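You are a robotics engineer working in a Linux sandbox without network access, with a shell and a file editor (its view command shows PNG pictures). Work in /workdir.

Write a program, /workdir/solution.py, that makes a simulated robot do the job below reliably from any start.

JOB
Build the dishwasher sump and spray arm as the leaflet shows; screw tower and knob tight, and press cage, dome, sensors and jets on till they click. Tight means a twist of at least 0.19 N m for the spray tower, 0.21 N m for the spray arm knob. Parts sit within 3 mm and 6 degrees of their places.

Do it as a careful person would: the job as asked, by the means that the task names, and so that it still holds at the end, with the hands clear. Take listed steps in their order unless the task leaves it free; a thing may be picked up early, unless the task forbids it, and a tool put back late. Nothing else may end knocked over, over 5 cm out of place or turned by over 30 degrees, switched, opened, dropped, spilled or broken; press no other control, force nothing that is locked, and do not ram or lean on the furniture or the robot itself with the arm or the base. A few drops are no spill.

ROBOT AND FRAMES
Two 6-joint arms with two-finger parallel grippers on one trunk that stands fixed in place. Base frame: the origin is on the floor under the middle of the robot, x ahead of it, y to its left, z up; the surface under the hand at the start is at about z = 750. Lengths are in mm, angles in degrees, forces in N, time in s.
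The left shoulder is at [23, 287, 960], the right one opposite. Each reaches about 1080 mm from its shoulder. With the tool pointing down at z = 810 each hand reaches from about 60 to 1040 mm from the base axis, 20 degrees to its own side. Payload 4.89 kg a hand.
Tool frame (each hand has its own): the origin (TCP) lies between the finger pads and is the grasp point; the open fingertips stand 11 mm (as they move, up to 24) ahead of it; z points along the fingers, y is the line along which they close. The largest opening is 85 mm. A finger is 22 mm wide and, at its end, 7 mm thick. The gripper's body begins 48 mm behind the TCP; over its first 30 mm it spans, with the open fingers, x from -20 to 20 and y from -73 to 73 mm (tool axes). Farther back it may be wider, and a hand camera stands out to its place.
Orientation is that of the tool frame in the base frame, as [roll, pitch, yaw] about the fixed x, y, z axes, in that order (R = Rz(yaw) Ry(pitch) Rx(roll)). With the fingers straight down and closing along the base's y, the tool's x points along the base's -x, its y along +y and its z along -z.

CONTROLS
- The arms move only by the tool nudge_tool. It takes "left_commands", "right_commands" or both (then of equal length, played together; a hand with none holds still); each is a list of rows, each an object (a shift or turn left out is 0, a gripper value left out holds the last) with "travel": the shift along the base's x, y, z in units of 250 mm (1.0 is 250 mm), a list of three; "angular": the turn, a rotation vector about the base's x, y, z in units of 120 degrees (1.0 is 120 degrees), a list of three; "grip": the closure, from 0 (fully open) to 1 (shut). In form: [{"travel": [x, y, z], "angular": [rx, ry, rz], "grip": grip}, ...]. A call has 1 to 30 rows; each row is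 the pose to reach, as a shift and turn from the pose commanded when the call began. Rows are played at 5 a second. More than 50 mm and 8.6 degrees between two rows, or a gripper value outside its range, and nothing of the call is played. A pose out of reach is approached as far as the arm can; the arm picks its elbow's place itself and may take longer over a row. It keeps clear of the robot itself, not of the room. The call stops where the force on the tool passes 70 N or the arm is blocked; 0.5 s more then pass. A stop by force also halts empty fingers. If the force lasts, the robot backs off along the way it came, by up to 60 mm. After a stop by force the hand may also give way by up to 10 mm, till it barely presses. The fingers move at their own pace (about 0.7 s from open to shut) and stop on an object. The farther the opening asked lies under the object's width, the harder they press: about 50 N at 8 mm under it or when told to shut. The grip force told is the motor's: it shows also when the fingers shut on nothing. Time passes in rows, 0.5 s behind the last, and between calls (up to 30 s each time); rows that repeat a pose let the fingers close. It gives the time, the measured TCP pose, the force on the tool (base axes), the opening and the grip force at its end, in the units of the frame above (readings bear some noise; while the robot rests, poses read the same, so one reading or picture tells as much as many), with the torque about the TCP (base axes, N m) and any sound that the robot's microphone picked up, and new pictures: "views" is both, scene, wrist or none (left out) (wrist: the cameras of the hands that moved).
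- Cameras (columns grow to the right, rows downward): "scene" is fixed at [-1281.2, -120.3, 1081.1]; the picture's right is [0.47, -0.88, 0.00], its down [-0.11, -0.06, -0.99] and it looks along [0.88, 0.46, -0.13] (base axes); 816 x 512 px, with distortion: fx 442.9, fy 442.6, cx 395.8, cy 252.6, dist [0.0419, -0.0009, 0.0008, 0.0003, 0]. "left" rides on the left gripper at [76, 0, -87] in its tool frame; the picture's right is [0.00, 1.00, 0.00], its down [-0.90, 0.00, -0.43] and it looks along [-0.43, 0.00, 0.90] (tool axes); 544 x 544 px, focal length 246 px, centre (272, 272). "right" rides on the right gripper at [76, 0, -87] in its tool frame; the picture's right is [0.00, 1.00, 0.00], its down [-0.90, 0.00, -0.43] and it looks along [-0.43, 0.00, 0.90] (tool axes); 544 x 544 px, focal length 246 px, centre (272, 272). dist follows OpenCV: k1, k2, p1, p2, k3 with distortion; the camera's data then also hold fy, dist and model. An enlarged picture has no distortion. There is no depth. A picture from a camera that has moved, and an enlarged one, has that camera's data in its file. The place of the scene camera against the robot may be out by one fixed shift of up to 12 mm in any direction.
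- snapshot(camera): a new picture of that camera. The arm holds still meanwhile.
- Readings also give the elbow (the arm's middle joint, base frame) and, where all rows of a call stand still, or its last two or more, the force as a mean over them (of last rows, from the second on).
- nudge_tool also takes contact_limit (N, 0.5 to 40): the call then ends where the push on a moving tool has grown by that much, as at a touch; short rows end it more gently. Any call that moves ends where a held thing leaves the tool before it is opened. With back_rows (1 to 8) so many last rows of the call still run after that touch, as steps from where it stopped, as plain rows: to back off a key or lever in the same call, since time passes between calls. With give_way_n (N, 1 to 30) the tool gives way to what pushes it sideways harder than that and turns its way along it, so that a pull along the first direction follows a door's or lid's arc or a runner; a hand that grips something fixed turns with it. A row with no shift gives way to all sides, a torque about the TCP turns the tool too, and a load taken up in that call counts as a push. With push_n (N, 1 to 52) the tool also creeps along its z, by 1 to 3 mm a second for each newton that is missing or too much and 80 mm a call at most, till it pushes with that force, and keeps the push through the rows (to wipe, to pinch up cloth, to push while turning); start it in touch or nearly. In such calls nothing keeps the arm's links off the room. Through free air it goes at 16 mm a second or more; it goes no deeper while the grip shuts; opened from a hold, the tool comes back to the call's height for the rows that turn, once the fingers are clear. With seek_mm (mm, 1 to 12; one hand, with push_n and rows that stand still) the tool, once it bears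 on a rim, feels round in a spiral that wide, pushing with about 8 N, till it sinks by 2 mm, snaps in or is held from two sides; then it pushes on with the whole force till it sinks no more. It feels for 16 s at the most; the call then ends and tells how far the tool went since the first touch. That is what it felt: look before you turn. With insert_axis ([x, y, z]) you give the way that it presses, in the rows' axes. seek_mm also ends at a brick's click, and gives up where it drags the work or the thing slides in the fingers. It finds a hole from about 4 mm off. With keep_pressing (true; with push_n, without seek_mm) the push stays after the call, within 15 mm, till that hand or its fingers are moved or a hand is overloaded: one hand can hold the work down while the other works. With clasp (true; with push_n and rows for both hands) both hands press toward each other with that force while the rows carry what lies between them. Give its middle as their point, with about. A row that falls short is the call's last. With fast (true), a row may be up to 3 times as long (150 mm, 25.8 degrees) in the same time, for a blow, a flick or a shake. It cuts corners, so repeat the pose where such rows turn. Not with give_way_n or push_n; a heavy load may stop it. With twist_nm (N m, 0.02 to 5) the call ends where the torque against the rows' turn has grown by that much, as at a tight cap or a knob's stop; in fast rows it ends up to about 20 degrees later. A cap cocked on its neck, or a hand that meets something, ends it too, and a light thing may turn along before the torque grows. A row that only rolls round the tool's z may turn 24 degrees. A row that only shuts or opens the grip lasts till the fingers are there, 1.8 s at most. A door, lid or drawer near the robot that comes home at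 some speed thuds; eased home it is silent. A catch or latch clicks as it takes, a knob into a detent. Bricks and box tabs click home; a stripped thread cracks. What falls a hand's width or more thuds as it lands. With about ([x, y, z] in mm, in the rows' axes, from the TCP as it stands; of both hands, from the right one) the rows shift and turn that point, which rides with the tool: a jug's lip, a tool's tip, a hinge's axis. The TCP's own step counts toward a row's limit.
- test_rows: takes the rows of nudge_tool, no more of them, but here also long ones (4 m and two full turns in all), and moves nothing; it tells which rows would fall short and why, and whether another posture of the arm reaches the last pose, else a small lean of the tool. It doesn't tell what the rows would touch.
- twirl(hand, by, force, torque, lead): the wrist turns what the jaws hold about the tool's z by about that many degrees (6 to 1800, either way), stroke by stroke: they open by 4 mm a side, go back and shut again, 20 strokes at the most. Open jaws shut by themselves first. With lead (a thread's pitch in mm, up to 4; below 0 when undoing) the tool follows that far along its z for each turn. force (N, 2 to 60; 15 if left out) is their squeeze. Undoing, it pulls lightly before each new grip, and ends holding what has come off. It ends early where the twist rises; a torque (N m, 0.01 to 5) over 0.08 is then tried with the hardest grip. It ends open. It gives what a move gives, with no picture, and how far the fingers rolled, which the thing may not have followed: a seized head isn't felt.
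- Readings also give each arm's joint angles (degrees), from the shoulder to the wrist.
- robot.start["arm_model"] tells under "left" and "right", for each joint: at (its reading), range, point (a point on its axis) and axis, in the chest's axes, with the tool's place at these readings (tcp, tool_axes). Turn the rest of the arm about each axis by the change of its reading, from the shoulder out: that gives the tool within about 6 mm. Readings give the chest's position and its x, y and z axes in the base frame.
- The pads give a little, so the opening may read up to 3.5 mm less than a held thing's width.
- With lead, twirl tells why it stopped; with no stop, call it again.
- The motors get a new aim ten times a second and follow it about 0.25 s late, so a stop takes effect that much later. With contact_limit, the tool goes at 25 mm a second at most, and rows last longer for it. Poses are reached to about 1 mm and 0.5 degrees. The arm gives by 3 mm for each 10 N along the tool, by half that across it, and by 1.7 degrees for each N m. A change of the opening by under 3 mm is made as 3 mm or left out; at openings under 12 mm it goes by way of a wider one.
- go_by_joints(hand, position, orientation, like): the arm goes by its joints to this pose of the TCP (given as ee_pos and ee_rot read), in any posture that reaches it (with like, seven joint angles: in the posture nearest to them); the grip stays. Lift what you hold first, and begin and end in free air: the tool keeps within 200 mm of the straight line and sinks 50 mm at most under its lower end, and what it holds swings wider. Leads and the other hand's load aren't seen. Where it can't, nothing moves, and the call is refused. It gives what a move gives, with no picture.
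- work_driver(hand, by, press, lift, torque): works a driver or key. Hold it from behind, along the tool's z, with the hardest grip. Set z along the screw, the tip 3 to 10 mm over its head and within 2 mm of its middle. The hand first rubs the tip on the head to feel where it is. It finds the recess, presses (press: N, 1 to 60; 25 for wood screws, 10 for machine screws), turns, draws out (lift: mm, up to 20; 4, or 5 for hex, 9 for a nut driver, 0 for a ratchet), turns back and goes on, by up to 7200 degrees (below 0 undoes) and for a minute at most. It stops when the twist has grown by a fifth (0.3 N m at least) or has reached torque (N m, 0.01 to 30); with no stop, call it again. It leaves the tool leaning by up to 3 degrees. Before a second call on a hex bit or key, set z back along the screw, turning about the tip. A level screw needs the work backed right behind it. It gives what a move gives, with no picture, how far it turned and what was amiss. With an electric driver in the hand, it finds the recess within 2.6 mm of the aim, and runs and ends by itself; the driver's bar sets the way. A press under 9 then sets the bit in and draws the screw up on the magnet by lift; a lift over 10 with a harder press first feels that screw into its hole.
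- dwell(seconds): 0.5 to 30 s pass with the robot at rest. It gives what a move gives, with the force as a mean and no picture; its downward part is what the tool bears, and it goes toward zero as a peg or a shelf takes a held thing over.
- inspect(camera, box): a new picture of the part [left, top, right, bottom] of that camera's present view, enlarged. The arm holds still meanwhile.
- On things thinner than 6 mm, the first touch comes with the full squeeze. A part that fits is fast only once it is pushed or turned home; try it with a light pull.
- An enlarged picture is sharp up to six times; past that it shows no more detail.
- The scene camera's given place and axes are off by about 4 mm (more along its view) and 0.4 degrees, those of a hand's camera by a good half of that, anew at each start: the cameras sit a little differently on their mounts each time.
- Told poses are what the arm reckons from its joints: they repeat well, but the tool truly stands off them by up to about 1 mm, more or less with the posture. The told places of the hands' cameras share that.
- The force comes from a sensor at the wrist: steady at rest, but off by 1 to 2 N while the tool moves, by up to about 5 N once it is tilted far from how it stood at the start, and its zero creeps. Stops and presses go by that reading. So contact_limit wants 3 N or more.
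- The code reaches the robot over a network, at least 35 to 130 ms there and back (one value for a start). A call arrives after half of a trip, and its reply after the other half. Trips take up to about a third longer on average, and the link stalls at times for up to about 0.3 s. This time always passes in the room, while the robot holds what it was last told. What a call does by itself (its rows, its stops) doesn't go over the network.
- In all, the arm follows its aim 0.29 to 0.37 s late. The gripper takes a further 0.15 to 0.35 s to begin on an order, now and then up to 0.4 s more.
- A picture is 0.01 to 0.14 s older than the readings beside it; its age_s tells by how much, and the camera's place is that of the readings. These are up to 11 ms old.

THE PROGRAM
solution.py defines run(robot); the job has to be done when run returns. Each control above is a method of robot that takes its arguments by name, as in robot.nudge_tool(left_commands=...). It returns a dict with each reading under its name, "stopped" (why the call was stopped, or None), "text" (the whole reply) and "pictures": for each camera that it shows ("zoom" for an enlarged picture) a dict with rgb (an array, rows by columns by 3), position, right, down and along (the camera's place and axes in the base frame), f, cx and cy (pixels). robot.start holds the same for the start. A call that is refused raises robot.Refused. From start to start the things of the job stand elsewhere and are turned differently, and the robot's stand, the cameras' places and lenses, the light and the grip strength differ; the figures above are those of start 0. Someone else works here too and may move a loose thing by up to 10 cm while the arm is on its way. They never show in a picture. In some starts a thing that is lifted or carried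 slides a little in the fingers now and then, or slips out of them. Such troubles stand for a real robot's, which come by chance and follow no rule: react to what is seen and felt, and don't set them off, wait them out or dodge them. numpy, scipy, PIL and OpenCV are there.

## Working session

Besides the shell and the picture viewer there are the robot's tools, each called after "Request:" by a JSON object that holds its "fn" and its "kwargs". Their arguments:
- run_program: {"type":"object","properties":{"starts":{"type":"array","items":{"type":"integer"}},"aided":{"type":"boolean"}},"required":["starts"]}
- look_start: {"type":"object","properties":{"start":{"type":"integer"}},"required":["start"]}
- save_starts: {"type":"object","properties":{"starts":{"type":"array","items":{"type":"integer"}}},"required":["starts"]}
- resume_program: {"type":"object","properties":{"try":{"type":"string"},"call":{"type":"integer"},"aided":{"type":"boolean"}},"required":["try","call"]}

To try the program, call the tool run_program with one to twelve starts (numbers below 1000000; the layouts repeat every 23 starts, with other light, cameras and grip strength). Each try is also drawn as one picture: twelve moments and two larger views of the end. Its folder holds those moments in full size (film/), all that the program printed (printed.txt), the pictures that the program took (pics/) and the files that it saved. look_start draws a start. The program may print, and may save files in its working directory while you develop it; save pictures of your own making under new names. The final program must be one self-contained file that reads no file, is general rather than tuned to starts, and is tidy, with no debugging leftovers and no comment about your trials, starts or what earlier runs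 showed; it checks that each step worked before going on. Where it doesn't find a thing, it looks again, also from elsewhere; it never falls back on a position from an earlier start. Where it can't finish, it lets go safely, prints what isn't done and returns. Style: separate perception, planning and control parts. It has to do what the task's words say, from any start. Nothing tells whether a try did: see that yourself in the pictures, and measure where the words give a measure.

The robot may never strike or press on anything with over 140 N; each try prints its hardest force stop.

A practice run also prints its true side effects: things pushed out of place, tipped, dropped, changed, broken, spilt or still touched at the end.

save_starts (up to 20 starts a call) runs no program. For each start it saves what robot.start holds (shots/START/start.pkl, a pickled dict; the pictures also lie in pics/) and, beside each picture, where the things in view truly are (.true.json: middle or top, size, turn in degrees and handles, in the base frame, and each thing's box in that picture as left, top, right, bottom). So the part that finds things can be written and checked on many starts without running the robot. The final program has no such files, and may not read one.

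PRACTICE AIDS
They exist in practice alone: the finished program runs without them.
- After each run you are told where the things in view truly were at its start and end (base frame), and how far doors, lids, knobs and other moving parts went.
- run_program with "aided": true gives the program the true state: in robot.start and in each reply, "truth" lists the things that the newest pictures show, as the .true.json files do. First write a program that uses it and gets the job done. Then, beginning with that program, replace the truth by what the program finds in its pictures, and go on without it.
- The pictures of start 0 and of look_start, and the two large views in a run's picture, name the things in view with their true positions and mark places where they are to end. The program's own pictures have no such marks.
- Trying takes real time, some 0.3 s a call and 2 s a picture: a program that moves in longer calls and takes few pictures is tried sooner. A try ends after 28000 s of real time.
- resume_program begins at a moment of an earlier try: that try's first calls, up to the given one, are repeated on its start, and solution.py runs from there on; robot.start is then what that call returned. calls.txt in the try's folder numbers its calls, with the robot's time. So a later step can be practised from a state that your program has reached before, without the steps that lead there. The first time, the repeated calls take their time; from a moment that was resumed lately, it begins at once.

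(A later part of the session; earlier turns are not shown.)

```bash
cd /workdir; ls; wc -l src/*
```

```text
__pycache__
build.py
dev.py
dev_log.py
ed.py
exp1.py
exp10.py
exp11.py
exp12.py
exp2.py
exp3.py
exp4.py
exp5.py
exp6.py
exp7.py
exp8.py
exp9.py
exp_drop.py
exph.py
fit_h.py
fitdev.py
geo.py
mont.py
pics
runs
shots
show.py
solution.py
src
start0
t1.py
t10.py
t11.py
t12.py
t13.py
t14.py
t15.py
t16.py
t17.py
t18.py
t19.py
t2.py
t20.py
t21.py
t22.py
t23.py
t24.py
t25.py
t26.py
t27.py
t28.py
t29.py
t3.py
t30.py
t31.py
t32.py
t33.py
t34.py
t35.py
t36.py
t37.py
t38.py
t39.py
t4.py
t40.py
t41.py
t5.py
t6.py
t7.py
t8.py
t9.py
tmp
truth.py
vis.py
   298 src/a_geometry.py
   185 src/b_models.py
   493 src/c_perception.py
   237 src/d_scene.py
   398 src/e_planning.py
   568 src/f_control.py
   266 src/g_job.py
  2445 total
```

```bash
cd /workdir; cat src/g_job.py
```

```text
from f_control import *  # DEV
# ======================================================================================
# The job
# ======================================================================================


class Failure(Exception):
    """The job cannot be finished."""


class Job:
    """The leaflet's steps, each tried till it has worked."""
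    TRIES = 10

    def __init__(self, robot):
        self.robot = robot
        self.hands = {side: Hand(robot, side) for side in SIDES}
        self.scene, self.workers, self.busy = None, {}, set(SIDES)

    def worker(self, side):
        """The worker of one side, with the other hand out of its way."""
        for other in self.busy - {side}:
            self.workers[other].park()
        self.busy = {side}
        return self.workers[side]

    def persist(self, what, step, *arguments):
        """Runs a step again after each setback."""
        for attempt in range(self.TRIES):
            try:
                return step(*arguments)
            except Setback as setback:
                print(f"{what}: {setback}; looking again")
                for side in self.busy:
                    self.hands[side].lift(25)
        raise Failure(f"{what} went wrong {self.TRIES} times")

    def sight_housing(self):
        """Finds the housing in the first pictures, or else from other places."""
        views = [View(self.robot.start["pictures"][side], hand.camera, hand.pose, hand.opening)
                 for side, hand in self.hands.items()]
        for place in ((650, 0), (650, 200), (650, -200), (800, 0), (500, 0), None):
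            score, housing = max((find_housing(view, TABLE_HEIGHT) for view in views), key=lambda find: find[0])
            if score > 0.52:
                return housing
            if place:
                left, right = self.hands.values()
                left.move(tool_pose(PARKING["left"], 0))
                right.move(tool_pose((*place, TABLE_HEIGHT + 330), 0), rest=2)
                views = [right.look(carry(right.pose, Z * 300), 1000)]
        raise Failure("the housing is nowhere to be seen")

    def set_up(self):
        """Finds the housing and learns from it how the cameras sit and how high the table is."""
        housing, heights = self.sight_housing(), []
        self.use_scene(Scene(housing))
        for side in SIDES:
            self.persist("calibrating the camera", self.calibrate, side)
            heights.append(housing.pose[2, 3])
        housing.pose[2, 3] = np.mean(heights)
        self.use_scene(Scene(housing))

    def use_scene(self, scene):
        self.scene = scene
        self.workers = {side: Worker(hand, scene) for side, hand in self.hands.items()}

    def calibrate(self, side):
        score = self.worker(side).calibrate()
        note("calibrated", side, score, origin(self.scene.housing.pose), origin(self.hands[side].camera.mount))  # DEV
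        if score < 0.55:
            self.worker(side).find_housing()
            raise Setback("the pictures do not agree")

    def survey(self):
        """Finds the trays, the wall and the parts."""
        scene, sights = self.scene, []
        centre = carry(scene.frame, Y * (BENCH_BACK - 45))
        view = self.worker("right").observe(centre, 330, 260, 20)
        scene.discover([(view, centre, 150)], [scene.arm], scene.UPRIGHT)
        for side in ("right", "left"):
            centre = carry(scene.frame, X * SIDES[side] * TRAY_OFFSET)
            for yaw in (0, 40, -40):
                view = self.worker(side).observe(centre, 360, 205, 5, scene.forward + yaw)
                if side in scene.trays or scene.add_tray(side, view):
                    break
            else:
                raise Setback("a tray does not show")
            sights.append((view, centre, 260))
        parts = [part for part in scene.parts if part is not scene.arm]
        scene.discover(sights, parts, scene.UPRIGHT)
        scene.discover(sights, parts, scene.FALLEN)

    def sweep(self, part, places, height, reach, slant=0):
        """Looks at places of the bench till a missing part shows; tells whether it has."""
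        scene = self.scene
        for place in places:
            centre = np.array([*place[:2], scene.table])
            view = self.worker(scene.side_of(centre)).observe(centre, height, reach, slant)
            scene.update(view, centre, reach, part)
            if part.body:
                return True
        return False

    def look_aslant(self, part):
        """Looks from two sides whether a wide part has fallen on top of other things; tells whether it shows."""
        scene, shape = self.scene, part.kind.shape
        if not shape.wide:
            return False
        centre = np.array([*part.last_seen[:2], scene.table + 50])
        worker = self.worker(scene.side_of(centre))
        views = [worker.observe(centre, 220 + shape.reach / 2, 90 + shape.reach, slant, scene.forward + yaw)
                 for slant, yaw in ((-10, -30), (20, 30))]
        return scene.discover_aslant(part, views)

    def search(self, part):
        """Looks for a missing part: where it was last, then all over the bench, then more closely and afresh."""
        scene = self.scene
        wide = carry(scene.frame, [(0, 0, 0), (TRAY_OFFSET, -40, 0), (-TRAY_OFFSET, -40, 0), (0, BENCH_BACK - 60, 0)])
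        close = carry(scene.frame, list(itertools.product((330, 180, 0, -180, -330), (-110, 90), (0,))))
        if part.last_seen is not None:
            if self.sweep(part, [part.last_seen], max(260, 1.6 * part.kind.shape.reach), 170) or self.look_aslant(part):
                return
            wide, close = (sorted(places, key=lambda place: np.linalg.norm(place - part.last_seen))
                           for places in (wide, close))
        if self.sweep(part, wide, 340, 220):
            return
        for other in scene.parts:
            if other.state == "loose" and other.kind.shape.colour == part.kind.shape.colour:
                other.lose()
        if self.sweep(part, close, 210, 130):
            return
        scene.doubts.clear()
        if not self.sweep(part, close, 210, 130, 30):
            raise Failure(f"the {part.kind.name} is nowhere to be seen")

    def take(self, part, to_seat):
        """Finds a loose part and takes it; gives the worker that holds it."""
        if not part.body:
            self.search(part)
        worker = self.worker(self.scene.side_of(part.body.middle))
        worker.locate(part)
        worker.pick(part, to_seat)
        return worker

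    def fetch(self, part):
        """Takes a loose part so that it can be seated, putting it down in between as often as that needs."""
        for _ in range(4):
            worker = self.take(part, True)
            if worker.grip.direct:
                return
            worker.put_down()
        raise Setback("it does not come to stand upright")

    def clear_away(self, part):
        """Moves a loose part that the spray arm would overhang."""
        if not part.body:
            self.search(part)
        if part.state == "held":
            self.worker(min(self.busy)).put_down()
        elif room_at(part.body.middle, self.scene.overhang(part)) < 32:
            self.take(part, False).put_down()

    def fit(self, part):
        """Takes a part, seats it, and presses or screws it home. Jets are pressed later, two at a time."""
        scene, fit = self.scene, part.kind.fit
        if part.state != "seated":
            for hand in self.hands.values():
                hand.clicks = 0
        if part.state == "loose":
            self.fetch(part)
        worker = self.worker(min(self.busy))
        if part.state == "held":
            worker.seat(part)
        worker.check_seat(part)
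        if fit == "jet":
            return
        if fit == "screw":
            worker.run_down(part)
            if part is scene.knob:
                self.set_arm_back()
            self.worker(worker.hand.side).tighten(part)
        elif fit != "loose":
            worker.press(part)
        part.mount[2, 3] = part.place[2]
        scene.restack()
        part.state = "done"

    def pair(self):
        """Both workers, first the one whose hand is over the bench."""
        sides = sorted(SIDES, key=lambda side: side not in self.busy)
        self.busy = set(SIDES)
        return Pair([self.workers[side] for side in sides])

    def arm_heading(self):
        """Looks which way the spray arm points on the housing."""
        self.worker(min(self.busy)).find_housing()
        return heading(self.scene.arm.mount)

    def set_arm_back(self):
        """Sees that the spray arm, which still spins freely, stands as far short of its heading as it should."""
        for _ in range(3):
            angle = wrap(self.scene.arm.kind.lead - self.arm_heading(), 180)
            if -10 < angle < 5:
                return
            self.pair().turn_arm(angle)
        raise Setback("the spray arm does not stay where it is put")

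    def straighten_arm(self):
        """Turns the clamped spray arm clockwise to its heading, and the knob with it to the end of its thread.

        It is never turned the other way, for that would undo the tower, nor further if the housing turns along.
        """
        arm, housing = self.scene.arm, self.scene.housing
        start = heading(housing.pose)
        for _ in range(4):
            angle = wrap(self.arm_heading() - 85, 180) + 85
            arm.state = "done" if angle < 3 else "seated"
            if angle < 3 or abs(wrap(heading(housing.pose) - start)) > 20:
                return
            self.pair().turn_arm(-min(angle, 110))
        raise Setback("the spray arm does not follow the hands")

    def press_jets(self, jets):
        for jet in jets:
            if jet.state != "seated":
                self.fit(jet)
        self.worker(min(self.busy)).find_housing()
        self.pair().press(jets)
        for jet in jets:
            jet.state = "done"

    def build(self):
        self.set_up()
        scene = self.scene
        self.persist("looking over the bench", self.survey)
        for part in scene.parts:
            for other in (scene.knob, *scene.jets) if part is scene.arm else ():
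                self.persist(f"making room for the {other.kind.name}", self.clear_away, other)
            self.persist(part.kind.name, self.fit, part)
            if part is scene.knob:
                self.persist("setting the spray arm straight", self.straighten_arm)
        for jets in (scene.jets[:2], scene.jets[2:]):
            self.persist("pressing the jets", self.press_jets, jets)
        self.persist("setting the spray arm straight", self.straighten_arm)

    def withdraw(self):
        """Puts down what is still held and takes the hands away."""
        for worker in self.workers.values():
            try:
                if worker.part:
                    worker.put_down()
                worker.park()
            except (Setback, self.robot.Refused) as trouble:
                print(f"clearing the {worker.hand.side} hand: {trouble}")


def run(robot):
    job = Job(robot)
    try:
        job.build()
    except (Failure, robot.Refused) as trouble:
        print(f"Stopped: {trouble}.")
    job.withdraw()
    parts = job.scene.parts if job.scene else []
    undone = [part.kind.name for part in parts if part.state != "done"] if parts else list(KINDS)
    print("Not done: " + ", ".join(undone) + "." if undone else "All parts are fitted.")
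```

```bash
cd /workdir; cat src/f_control.py | head -300
```

```text
from e_planning import *  # DEV
# ======================================================================================
# Control
# ======================================================================================


class Setback(Exception):
    """A step has gone wrong; it may work after a new look."""


class Hand:
    """One arm with its gripper and camera."""

    def __init__(self, robot, side):
        self.robot, self.side, self.clicks = robot, side, 0
        self.read(robot.start)
        self.aim = self.pose
        chest = shift(robot.start["chest position"])
        chest[:3, :3] = np.array(robot.start["chest axes"]).T
        self.linkage = Linkage(robot.start["arm_model"][side], chest)
        self.camera = Camera(robot.start["pictures"][side], self.pose)

    def read(self, reply):
        self.pose = shift(reply[self.side + "_ee_pos"])
        self.pose[:3, :3] = Rotation.from_euler("xyz", reply[self.side + "_ee_rot"], degrees=True).as_matrix()
        self.opening = reply[self.side + "_grip_width"]
        self.force = np.array(reply.get(self.side + "_mean force", reply[self.side + "_wrist_force"]))
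        self.torque = np.array(reply[self.side + "_torque"])
        self.clicks += sum(row.count("snap") + row.count("click")
                           for row in reply["text"].splitlines() if row.startswith("heard"))

    def commands(self, poses, opening=None):
        rows = [{"travel": ((origin(pose) - origin(self.aim)) / 250).tolist(),
                 "angular": (rotation_vector(pose @ inverse(self.aim)) / 120).tolist()} for pose in poses]
        if opening is not None:
            for row in rows:
                row["grip"] = float(np.clip(1 - opening / FULL_OPENING, 0, 1))
        return {self.side + "_commands": rows}

    def play(self, poses, opening=None, **options):
        """Goes through poses; tells whether it got to the last one without a stop."""
        for first in range(0, len(poses), 20):
            batch = poses[first:first + 20]
            reply = self.robot.nudge_tool(**self.commands(batch, opening), **options)
            self.read(reply)
            self.aim = self.pose if reply["stopped"] else batch[-1]
            if reply["stopped"]:
                return False
        return True

    def move(self, *targets, step=40, rest=1, **options):
        """Goes to poses in straight lines, and rests at each for some rows."""
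        return self.play([pose for start, end in zip([self.aim, *targets], targets)
                          for pose in self.linkage.between(start, end, step, 8) + [end] * rest], **options)

    def lower(self, height, step=2, limit=4, up=Z):
        """Goes down in a straight line to a measured height, unless it touches something first."""
        goal = shift(up / up[2] * (height - self.pose[2, 3])) @ self.aim
        return self.move(goal, step=step, rest=0, contact_limit=limit)

    def lift(self, distance):
        """Goes straight up, slowly, into free air."""
        goal = shift(Z * distance) @ self.aim
        if not self.move(goal, step=10, rest=2) and np.linalg.norm(self.force) < 25:
            self.move(goal, step=10, rest=2)
        self.aim = self.pose

    def settle(self, target, point):
        """Trims the aim till a point of the tool is measured, seen from above, where a nearby pose has it."""
        self.move(shift(carry(target, point) - carry(self.pose, point)) @ turn(
            rotation_vector(target @ inverse(self.pose)), carry(self.aim, point)) @ self.aim, step=10)
        for _ in range(4):
            miss = (carry(target, point) - carry(self.pose, point)) * (1, 1, 0)
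            if np.linalg.norm(miss) < 0.3:
                break
            self.play([shift(0.8 * miss) @ self.aim] * 2)

    def set_opening(self, opening):
        self.play([self.aim], opening)

    def look(self, point, radius):
        """An enlarged view of a ball around a point."""
        size, local = self.camera.size, carry(inverse(self.pose @ self.camera.mount), point)
        stretch = np.linalg.norm(local) / local[2] ** 2
        half = int(np.clip(self.camera.focal * radius * stretch, size / 12, size / 2))
        middle = np.clip(size / 2 + self.camera.focal * local[:2] / local[2], half, size - half).astype(int)
        box = [*(middle - half).tolist(), *(middle + half).tolist()]
        picture = self.robot.inspect(camera=self.side, box=box)["pictures"]["zoom"]
        return View(picture, self.camera, self.pose, self.opening)


class Worker:
    """What one hand can do in the scene: look, take, seat, press and screw."""

    def __init__(self, hand, scene):
        self.hand, self.scene = hand, scene
        self.planner = Planner(scene, hand.linkage, hand.camera)
        self.part = self.grip = self.seen = None

    def check_load(self):
        """Notes where the held part is, or that it has left the fingers."""
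        part = self.part
        if part:
            part.body.pose = self.hand.pose @ self.grip.pose
            if self.hand.opening < self.grip.width - 4:
                self.part = None
                part.lose()
                raise Setback("it slipped out of the fingers")

    def travel(self, target, opening=None):
        hand = self.hand
        step = origin(target) - origin(hand.aim)
        if np.linalg.norm(step[:2]) < 6 and np.linalg.norm(rotation_vector(target @ inverse(hand.aim))) < 6:
            way = [target]
        else:
            way = self.planner.route(hand.aim, target, max(hand.opening, opening or 0), self.part and self.part.body)
        if opening is not None and abs(opening - hand.opening) > 1:
            if len(way) > 1:
                hand.move(way.pop(0), rest=0)
            hand.set_opening(opening)
        arrived = hand.move(*way, target, step=30 if self.part else 40)
        hand.aim = hand.pose
        self.check_load()
        if not arrived or np.linalg.norm(origin(target) - origin(hand.pose)) > 6:
            self.planner.failed.append(target)
            raise Setback("the arm did not get to its goal")

    def observe(self, point, height, radius, slant=0, yaw=None):
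        tool = self.planner.viewpoint(point, height, self.hand.opening, slant, yaw)
        if tool is None:
            raise Setback("there is no room to look at it")
        self.travel(tool)
        return self.hand.look(point, radius)

    def park(self):
        self.travel(tool_pose(PARKING[self.hand.side], 0))

    def calibrate(self):
        """Looks at the housing from four sides to learn how the camera sits; tells how well that fits."""
        centre, views = origin(self.scene.housing.pose) + Z * 50, []
        for height, yaw, slant, lean in ((200, 125, 0, -10), (190, 35, 35, 15), (200, -55, 0, -10), (300, 0, -10, 0)):
            tool = self.planner.sighting(centre, height, self.scene.forward + yaw, slant, lean)
            self.travel(self.planner.eased(tool, centre))
            views.append(self.hand.look(centre, 115))
        return calibrate(self.scene.housing, views)

    def locate(self, part):
        """Looks at a loose part from above, and from the side too unless it plainly stands upright."""
        shape, centre = part.kind.shape, part.body.middle
        view = self.observe(centre, max(200, 1.4 * shape.radius), max(110, shape.radius + 20))
        self.scene.update(view, centre, 110, part)
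        if not part.body:
            raise Setback("it is not where it was")
        others = self.scene.bodies(part.body)
        if tilt(part.body.pose) > 1 or match(part.body, view, others) < 0.45:
            centre, radius = part.body.middle, max(35, 1.5 * shape.reach)
            views = [self.observe(centre, 140 + shape.reach, radius)]
            yaw = self.planner.linkage.split(self.hand.pose)[1]
            views.append(self.observe(centre, 120 + shape.reach, radius, 35, yaw + 45))
            if not self.scene.examine(part, views):
                self.scene.doubt(part)
                raise Setback("a closer look does not show it")

    def home_in(self, part, tool):
        """Looks at a part that is about to be taken, and gives the tool pose that suits where it is now."""
        before = Body(part.kind.shape, part.body.pose)
        view = self.hand.look(part.body.middle, np.clip(1.3 * before.shape.reach, 40, 120))
        score = follow(part.kind, part.body, view, self.scene.bodies(part.body))
        note("home in", score, part.body.middle - before.middle, heading(part.body.pose @ inverse(before.pose)))  # DEV
        if score < 0.2 or np.linalg.norm(part.body.middle - before.middle) > 3.5:
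            part.body.pose = before.pose
            self.scene.doubt(part)
            raise Setback("it has moved")
        return part.body.pose @ inverse(before.pose) @ tool

    def pick(self, part, to_seat):
        """Takes a loose part and lifts it."""
        hand, plan = self.hand, self.planner.taking(part, to_seat)
        if not plan:
            self.shove(part)
            raise Setback("there was no room for the fingers")
        tool, grip = plan
        tips, up = Z * fingertip(grip.width), part.body.pose[:3, 2] if part.kind.shape.wide else Z
        clearance = ((part.body.points - carry(tool, tips)) @ up).max() + 18
        self.travel(shift(up * clearance) @ tool, grip.opening)
        tool = self.home_in(part, tool)
        hand.settle(shift(up * clearance) @ tool, tips)
        if not hand.lower(tool[2, 3], 4, 5, up) and hand.pose[2, 3] > tool[2, 3] + 1.5:
            self.planner.failed.append(tool)
            raise Setback("the fingers met something on the way down")
        tool = self.home_in(part, tool)
        if np.linalg.norm((carry(tool, tips) - carry(hand.pose, tips))[:2]) > 1:
            hand.settle(tool, tips)
        hand.set_opening(0)
        note("gripped", hand.opening, grip.width, hand.force)  # DEV
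        if not -3.5 < hand.opening - grip.width < 2:
            hand.set_opening(grip.opening)
            self.planner.failed.append(tool)
            self.scene.doubt(part)
            raise Setback("the fingers did not close on it as they should")
        grip.pose = shift(carry(inverse(hand.pose) @ tool, tips) * (1, 0, 1) - tips) @ grip.pose
        self.part, self.grip, self.seen, part.state = part, grip, grip.pose, "held"
        self.check_load()
        self.check_grip(self.look_at_load(), 1.5)
        hand.lift(clearance)
        self.check_load()

    def shove(self, part):
        """Pushes a part that cannot be taken where it is to a place with more room, if there is a way."""
        hand, plan = self.hand, self.planner.shoving(part)
        if plan:
            tool, way = plan
            self.travel(shift(Z * 40) @ tool, 0)
            hand.settle(shift(Z * 40) @ tool, Z * fingertip(0))
            if hand.lower(tool[2, 3], 4, 5):
                hand.move(shift(way) @ hand.aim, step=4, contact_limit=5)
                part.body.pose = shift(0.9 * (origin(hand.pose) - origin(tool)) * (1, 1, 0)) @ part.body.pose
                hand.move(shift(-4 * unit(way)) @ hand.aim)
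            hand.lift(40)

    def look_at_load(self):
        return self.hand.look(self.part.body.middle, np.clip(1.3 * self.part.kind.shape.reach, 55, 120))

    def check_grip(self, view, tolerance=0.8):
        """Sees whether the held part has slid between the pads; tells whether it has."""
        kind = self.part.kind
        score, pose = fit_in_hand(kind, view, self.seen)
        slide = seen_apart(kind.shape, view, view.tool @ pose, view.tool @ self.seen)
        note("in hand", score, slide, origin(pose) - origin(self.grip.pose), rotation_vector(pose @ inverse(self.grip.pose)))  # DEV
        slid = score > 0.25 and slide > tolerance
        if slid:
            self.grip.pose = pose @ inverse(self.seen) @ self.grip.pose
        if slid or score > 0.25 and self.seen is self.grip.pose:
            self.seen = pose
        spin = heading(inverse(self.grip.pose) @ pose)
        if kind.period and score > 0.25 and abs(spin) > 2:
            self.grip.pose, self.seen = self.grip.pose @ turn(Z * spin), pose
        self.check_load()
        return slid

    def release(self):
        """Lets go of the held part and rises clear of it."""
        part, self.part = self.part, None
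        self.hand.set_opening(self.grip.opening)
        self.hand.lift(part.body.points[:, 2].max() + 30 - carry(self.hand.pose, Z * fingertip(self.grip.width))[2])

    def put_down(self):
        """Puts the held part down on a free spot of a tray."""
        part, hand = self.part, self.hand
        for _ in range(5):
            points = self.scene.obstacles(part.body)
            _, tool, rise = self.planner.set_down(part, self.grip, self.planner.free_spots(part, points), points)
            if tool is None:
                raise Setback("there is no room to put it down")
            self.travel(shift(Z * 65) @ tool)
            if self.check_grip(self.look_at_load(), 1.5):
                continue
            hand.lower(tool[2, 3] + rise + 6, 5, 5)
            hand.lower(min(hand.pose[2, 3] - 1, tool[2, 3] + (rise or -1.5)))
            self.check_load()
            if hand.pose[2, 3] < tool[2, 3] + rise + 5:
                break
            self.planner.failed.append(tool)
            hand.lift(40)
        else:
            raise Setback("it meets something wherever it is put down")
        self.release()
        if tilt(part.body.pose) < part.kind.shape.tipping or part.kind.shape is BALL:
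            self.scene.stand(part.body)
        part.state = "loose"

    def find_housing(self):
        """Looks for the housing, and for the spray arm on it, from high above."""
        scene = self.scene
        for yaw in (0, 60, -60):
            view = self.observe(origin(scene.housing.pose) + Z * 60, 310, 240, 5, scene.forward + yaw)
            if (scene.follow_housing(view) or scene.follow_housing(view, anywhere=True)) \
                    and (scene.arm.mount is None or scene.follow_arm(view, anywhere=True)):
                return
        raise Setback("the housing does not show")

    def follow_base(self, part, view):
        """Fits what a part goes on to a view; tells whether it shows there."""
        return (self.scene.follow_arm if part in self.scene.jets else self.scene.follow_housing)(view)

    def seating(self, part):
        """The tool's pose with the held part at its place, and how high over that the hand has to let go."""
        _, tool, rise = self.planner.seat(part, self.grip, self.scene.obstacles(part.body), part.kind.rest + 5)
        if tool is None:
            self.put_down()
            raise Setback("it has to be taken anew")
        return tool, rise

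    def approach(self, part):
        """Brings the held part close over its place, with a look from higher up and one from there."""
        scene, hand = self.scene, self.hand
        tops = [other.body.points[:, 2].max() + 15 for other in scene.parts if other.mount is not None]
        clearance = max([scene.table + TRAVEL_HEIGHT + 8, *tops]) - scene.home(part)[2, 3]
        self.travel(shift(Z * clearance) @ self.seating(part)[0])
        sure = not self.follow_base(part, hand.look(scene.base(part).middle, scene.base(part).shape.radius + 10))
```

```bash
cd /workdir; cat src/f_control.py | tail -n +301
```

```text
        if sure:
            self.find_housing()
        for _ in range(4):
            hover = shift(Z * (part.kind.entry + 4)) @ self.seating(part)[0]
            self.travel(hover)
            view = self.look_at_load()
            self.check_grip(view)
            if not self.follow_base(part, view) and not sure:
                self.find_housing()
                sure = True
                continue
            tool, rise = self.seating(part)
            goal, foot = shift(Z * (part.kind.entry + 4)) @ tool, origin(self.grip.pose)
            if np.linalg.norm(carry(goal, foot) - carry(hover, foot)) < 3 \
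                    and np.linalg.norm(rotation_vector(goal @ inverse(hover))) < 3:
                hand.settle(goal, foot)
                self.check_load()
                return tool, rise
        raise Setback("it does not stay in line with its place")

    def insert(self, kind, home, rest):
        """Lowers the held part toward a height over its home, feeling for its guide if need be; gives the height."""
        hand = self.hand
        bottom = home + rest - (12 if kind.fit == "jet" else 0 if rest > kind.rest else 3 if kind.rest else 1.2)
        highest = home + max(rest + 2.5, (kind.entry - 4) * (kind.fit == "push"))
        hand.lower(bottom)
        note("inserted", hand.pose[2, 3] - home, rest, hand.force)  # DEV
        self.check_load()
        if hand.pose[2, 3] > home + rest + 2.5:
            hand.lower(home + rest - 1, 1, 10)
            note("pushed", hand.pose[2, 3] - home, hand.force)  # DEV
            self.check_load()
        if hand.pose[2, 3] > highest:
            hand.play([hand.aim] * 2, push_n=10, seek_mm=3, insert_axis=[0, 0, -1])
            note("sought", hand.pose[2, 3] - home, hand.force)  # DEV
            hand.move(shift(Z * 0.3 * max(0, hand.force[2])) @ hand.aim)
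            hand.aim = hand.pose
            hand.lower(min(bottom, hand.pose[2, 3] - 1))
            self.check_load()
        if hand.pose[2, 3] > highest:
            hand.lift(kind.entry + 15)
            self.check_load()
            raise Setback("it does not go into its place")
        return hand.pose[2, 3] - home

    def seat(self, part):
        """Puts the held part into its place and lets go."""
        kind = part.kind
        tool, rise = self.approach(part)
        height = self.insert(kind, tool[2, 3], max(kind.rest, rise))
        pose = inverse(self.scene.base(part).pose) @ part.body.pose
        part.mount = shift(part.place) @ shift(Z * (height if kind.fit == "push" else kind.rest)) @ turn(Z * heading(pose))
        part.state = "seated"
        if kind.fit == "screw":
            self.stroke(part)
        self.release()
        self.scene.restack()

    def check_seat(self, part):
        """Looks whether a part sits in its place; if not, it counts as loose again."""
        scene, pose = self.scene, None
        radius = np.clip(part.kind.shape.reach + 25, 60, 230)
        for slant, yaw in ((0, 0), (10, -40), (30, 50)):
            if yaw or part.kind.period or np.linalg.norm(origin(self.hand.pose) - part.body.middle) > 150:
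                view = self.observe(part.body.middle, 150 + radius / 2, radius, slant, scene.forward + yaw)
            else:
                view = self.hand.look(part.body.middle, radius)
            if scene.follow_arm(view, bool(yaw)) if part is scene.arm else self.follow_base(part, view):
                pose = scene.seen_on_seat(part, view)
            elif part is not scene.arm:
                self.find_housing()
            if pose is not None:
                break
        if pose is None:
            part.lose()
            raise Setback("it does not show in its place")
        offset = inverse(scene.home(part)) @ pose
        askew = abs(wrap(heading(offset), part.kind.period)) if part.kind.period and part is not scene.arm else 0
        if np.linalg.norm(offset[:2, 3]) > 2.5 or askew > 4.5:
            part.state, part.mount, part.body.pose = "loose", None, pose
            raise Setback("it sits askew")

    def press(self, part):
        """Presses a seated part home with the fingertips, harder and harder, till it clicks or is down."""
        hand = self.hand
        tool, opening = self.planner.pressing(part)
        if tool is None:
            raise Setback("there is no room to press it")
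        rest = max(0, part.mount[2, 3] - part.place[2])
        self.travel(shift(Z * (rest + 10)) @ tool, opening)
        hand.lower(tool[2, 3] - 4)
        for force in (25, 40, 52):
            hand.play([hand.aim] * 7, push_n=force)
            height = hand.pose[2, 3] - tool[2, 3]
            note("pressed", force, height, hand.force, hand.clicks)  # DEV
            home = hand.clicks > 0 if part.kind.fit == "click" else height < (0.5 if force < 40 else 1.5)
            if home or not -5 < height < rest + 5:
                break
        hand.lift(45)
        if not home or abs(height) > 3:
            raise Setback("it has not gone home")

    def stroke(self, part):
        """Screws the held part on, down its thread, as far as the wrist goes; tells whether it has met its seat."""
        hand, start = self.hand, self.hand.aim
        linkage, twist = hand.linkage, hand.torque[2]
        yaw = linkage.split(hand.pose)[1]
        span = yaw - linkage.bearing(origin(start)) + STROKE
        poses = [shift(-Z * (1 + part.kind.pitch * angle / 360)) @ turn(-Z * angle, origin(start)) @ start
                 for angle in np.linspace(0, span, math.ceil(span / 8) + 1)[1:]]
        free = all(hand.play(poses[first:first + 20], twist_nm=0.12) and hand.torque[2] - twist < 0.13
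                   for first in range(0, len(poses), 20))
        part.turned += yaw - linkage.split(hand.pose)[1]
        note("stroke", part.turned, free, hand.torque[2] - twist, hand.force, hand.pose[2, 3] - start[2, 3])  # DEV
        return not free

    def take_on_axis(self, tool, width, opening):
        """Closes the fingers to an opening on a part that turns on the tower; gives the twist that the free hand read."""
        hand = self.hand
        if np.linalg.norm(origin(tool) - origin(hand.pose)) > 10:
            self.travel(shift(Z * 65) @ tool, width + 12)
        else:
            hand.move(shift(origin(hand.aim) - origin(tool)) @ tool)
        hand.settle(shift(Z * (hand.pose[2, 3] - tool[2, 3])) @ tool, np.zeros(3))
        down = hand.lower(tool[2, 3], 4, 6) or hand.pose[2, 3] < tool[2, 3] + 2
        zero = hand.torque[2]
        if down:
            hand.set_opening(opening)
        if not down or abs(hand.opening - width) > 3:
            hand.set_opening(width + 12)
            hand.lift(65)
            raise Setback("the fingers do not get hold of it")
        return zero

    def run_down(self, part):
        """Screws a seated part on with a light grip, stroke by stroke, till it meets its seat."""
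        kind, width, stops = part.kind, part.kind.holds[0].width, 0
        for _ in range(10):
            self.take_on_axis(self.planner.screw_grip(part, STROKE), width, width - 2)
            met = self.stroke(part)
            self.hand.set_opening(width + 12)
            stops += met
            if met and part.turned > kind.thread - 250 or stops > 3:
                break
        self.hand.lift(65)
        if not met or part.turned < kind.thread - 400:
            raise Setback("it does not run down its thread")

    def tighten(self, part):
        """Turns a part on in small steps, bearing down on the housing, till the twist is well over its mark."""
        hand, width, mark = self.hand, part.kind.holds[0].width, part.kind.twist
        zero = self.take_on_axis(self.planner.screw_grip(part, 60), width, 0)
        hand.move(shift(-Z * 4) @ hand.aim)
        twists = []
        while len(twists) < 60:
            hand.play([turn(-Z * 2, origin(hand.aim)) @ hand.aim] * 2)
            twists.append(hand.torque[2] - zero)
            firm = sum(twist > 1.35 * mark for twist in twists)
            if twists[-1] > 0.42 or firm > 12 or len(twists) > 20 and max(twists) < 0.1:
                break
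        note("tighten", np.array(twists) * 100, hand.force, hand.look(origin(hand.pose), 120) and "")  # DEV
        hand.move(shift(Z * 4) @ hand.aim)
        hand.set_opening(width + 12)
        hand.lift(65)
        if max(twists) < 1.35 * mark:
            raise Setback("it does not get tight")


class Pair:
    """What takes both hands, one at each blade of the spray arm."""

    def __init__(self, workers):
        self.workers, self.scene = workers, workers[0].scene
        self.hands = [worker.hand for worker in workers]

    def play(self, paths, opening=None):
        """Takes both hands through as many poses each; tells whether that went without a stop."""
        for first in range(0, len(paths[0]), 30):
            batches, commands = [path[first:first + 30] for path in paths], {}
            for hand, batch in zip(self.hands, batches):
                commands.update(hand.commands(batch, opening))
            reply = self.hands[0].robot.nudge_tool(**commands)
            for hand, batch in zip(self.hands, batches):
                hand.read(reply)
                hand.aim = hand.pose if reply["stopped"] else batch[-1]
            if reply["stopped"]:
                return False
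        return True

    def lower(self, distances, step=2):
        count = math.ceil(max(map(abs, distances)) / step) or 1
        return self.play([[shift(-Z * distance * min(1, row / count)) @ hand.aim for row in range(1, count + 3)]
                          for hand, distance in zip(self.hands, distances)])

    def set_opening(self, opening):
        self.play([[hand.aim] for hand in self.hands], opening)

    def lift(self):
        self.lower((-55, -55), 5)
        for hand in self.hands:
            hand.aim = hand.pose

    def loads(self, axis):
        """The torque on both hands about a vertical axis, and the mean of the upward forces on them."""
        twist = sum(np.cross(origin(hand.pose) - axis, hand.force)[2] / 1000 + hand.torque[2] for hand in self.hands)
        return np.array([twist, np.mean([hand.force[2] for hand in self.hands])])

    def drive(self, axis, angle, zero):
        """Turns both hands about an axis; the harder that goes, the more they bear down to keep the housing still."""
        count, depth = math.ceil(abs(angle) / 8), 0
        wanted = 25 if -15 < angle < 0 else 2
        for _ in range(count):
            twist, push = self.loads(axis) - zero
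            wanted = max(wanted, min(30 * (twist - 0.3), 30))
            note("drive", twist, push, wanted, depth)  # DEV
            sink = np.clip(0.4 * (wanted - push), -depth, 16 - depth)
            depth += sink
            if not self.play([[shift(-Z * sink) @ turn(Z * share * angle / count, axis) @ hand.aim
                               for share in (0, 0.5, 1)] for hand in self.hands]):
                break
        note("turned", angle, self.loads(axis) - zero, self.loads(axis)[0] - zero[0])  # DEV
        self.lower((-depth, -depth))

    def turn_arm(self, angle):
        """Turns the spray arm by its blades."""
        scene, width = self.scene, BLADE_HOLD.width
        axis = origin(scene.home(scene.arm))
        tools = [worker.planner.blade_grip(worker.hand.side, angle) for worker in self.workers]
        for worker, tool in zip(self.workers, tools):
            worker.travel(shift(Z * 45) @ tool, width + 16)
            worker.hand.settle(shift(Z * 45) @ tool, np.zeros(3))
        held = all(hand.lower(tool[2, 3], 4, 6) or hand.pose[2, 3] < tool[2, 3] + 2
                   for hand, tool in zip(self.hands, tools))
        zero = self.loads(axis)
        if held:
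            self.set_opening(0)
            held = all(abs(hand.opening - width) < 4 for hand in self.hands)
        if held:
            self.drive(axis, angle, zero)
            scene.arm.mount = scene.arm.mount @ turn(Z * angle)
            scene.restack()
        self.set_opening(width + 16)
        self.lift()
        if not held:
            raise Setback("the hands do not get hold of the blades")

    def press(self, jets):
        """Presses two jets that face each other at once, so that neither the spray arm nor the housing tips."""
        self.scene.arm.mount, heights = level(self.scene.arm.mount), []
        self.scene.restack()
        for worker in self.workers:
            jet = max(jets, key=lambda jet: -SIDES[worker.hand.side] * jet.body.middle[1])
            tool, opening = worker.planner.pressing(jet)
            if tool is None:
                raise Setback("there is no room to press them")
            worker.travel(shift(Z * 20) @ tool, opening)
            worker.hand.clicks = 0
            heights.append(worker.hand.pose[2, 3] - tool[2, 3])
        zero = np.array([hand.force[2] for hand in self.hands])
        self.lower(heights)
        for _ in range(12):
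            push, clicks = np.array([hand.force[2] for hand in self.hands]) - zero, self.hands[0].clicks
            note("jets", push, clicks, [hand.pose[2, 3] for hand in self.hands])  # DEV
            if clicks >= 2 or push.min() > 50 or not self.lower(np.clip(0.3 * (53 - push), 0, 2.5)):
                break
        self.lift()
        if self.hands[0].clicks < 2 and push.min() < 48:
            raise Setback("they have not clicked")
```

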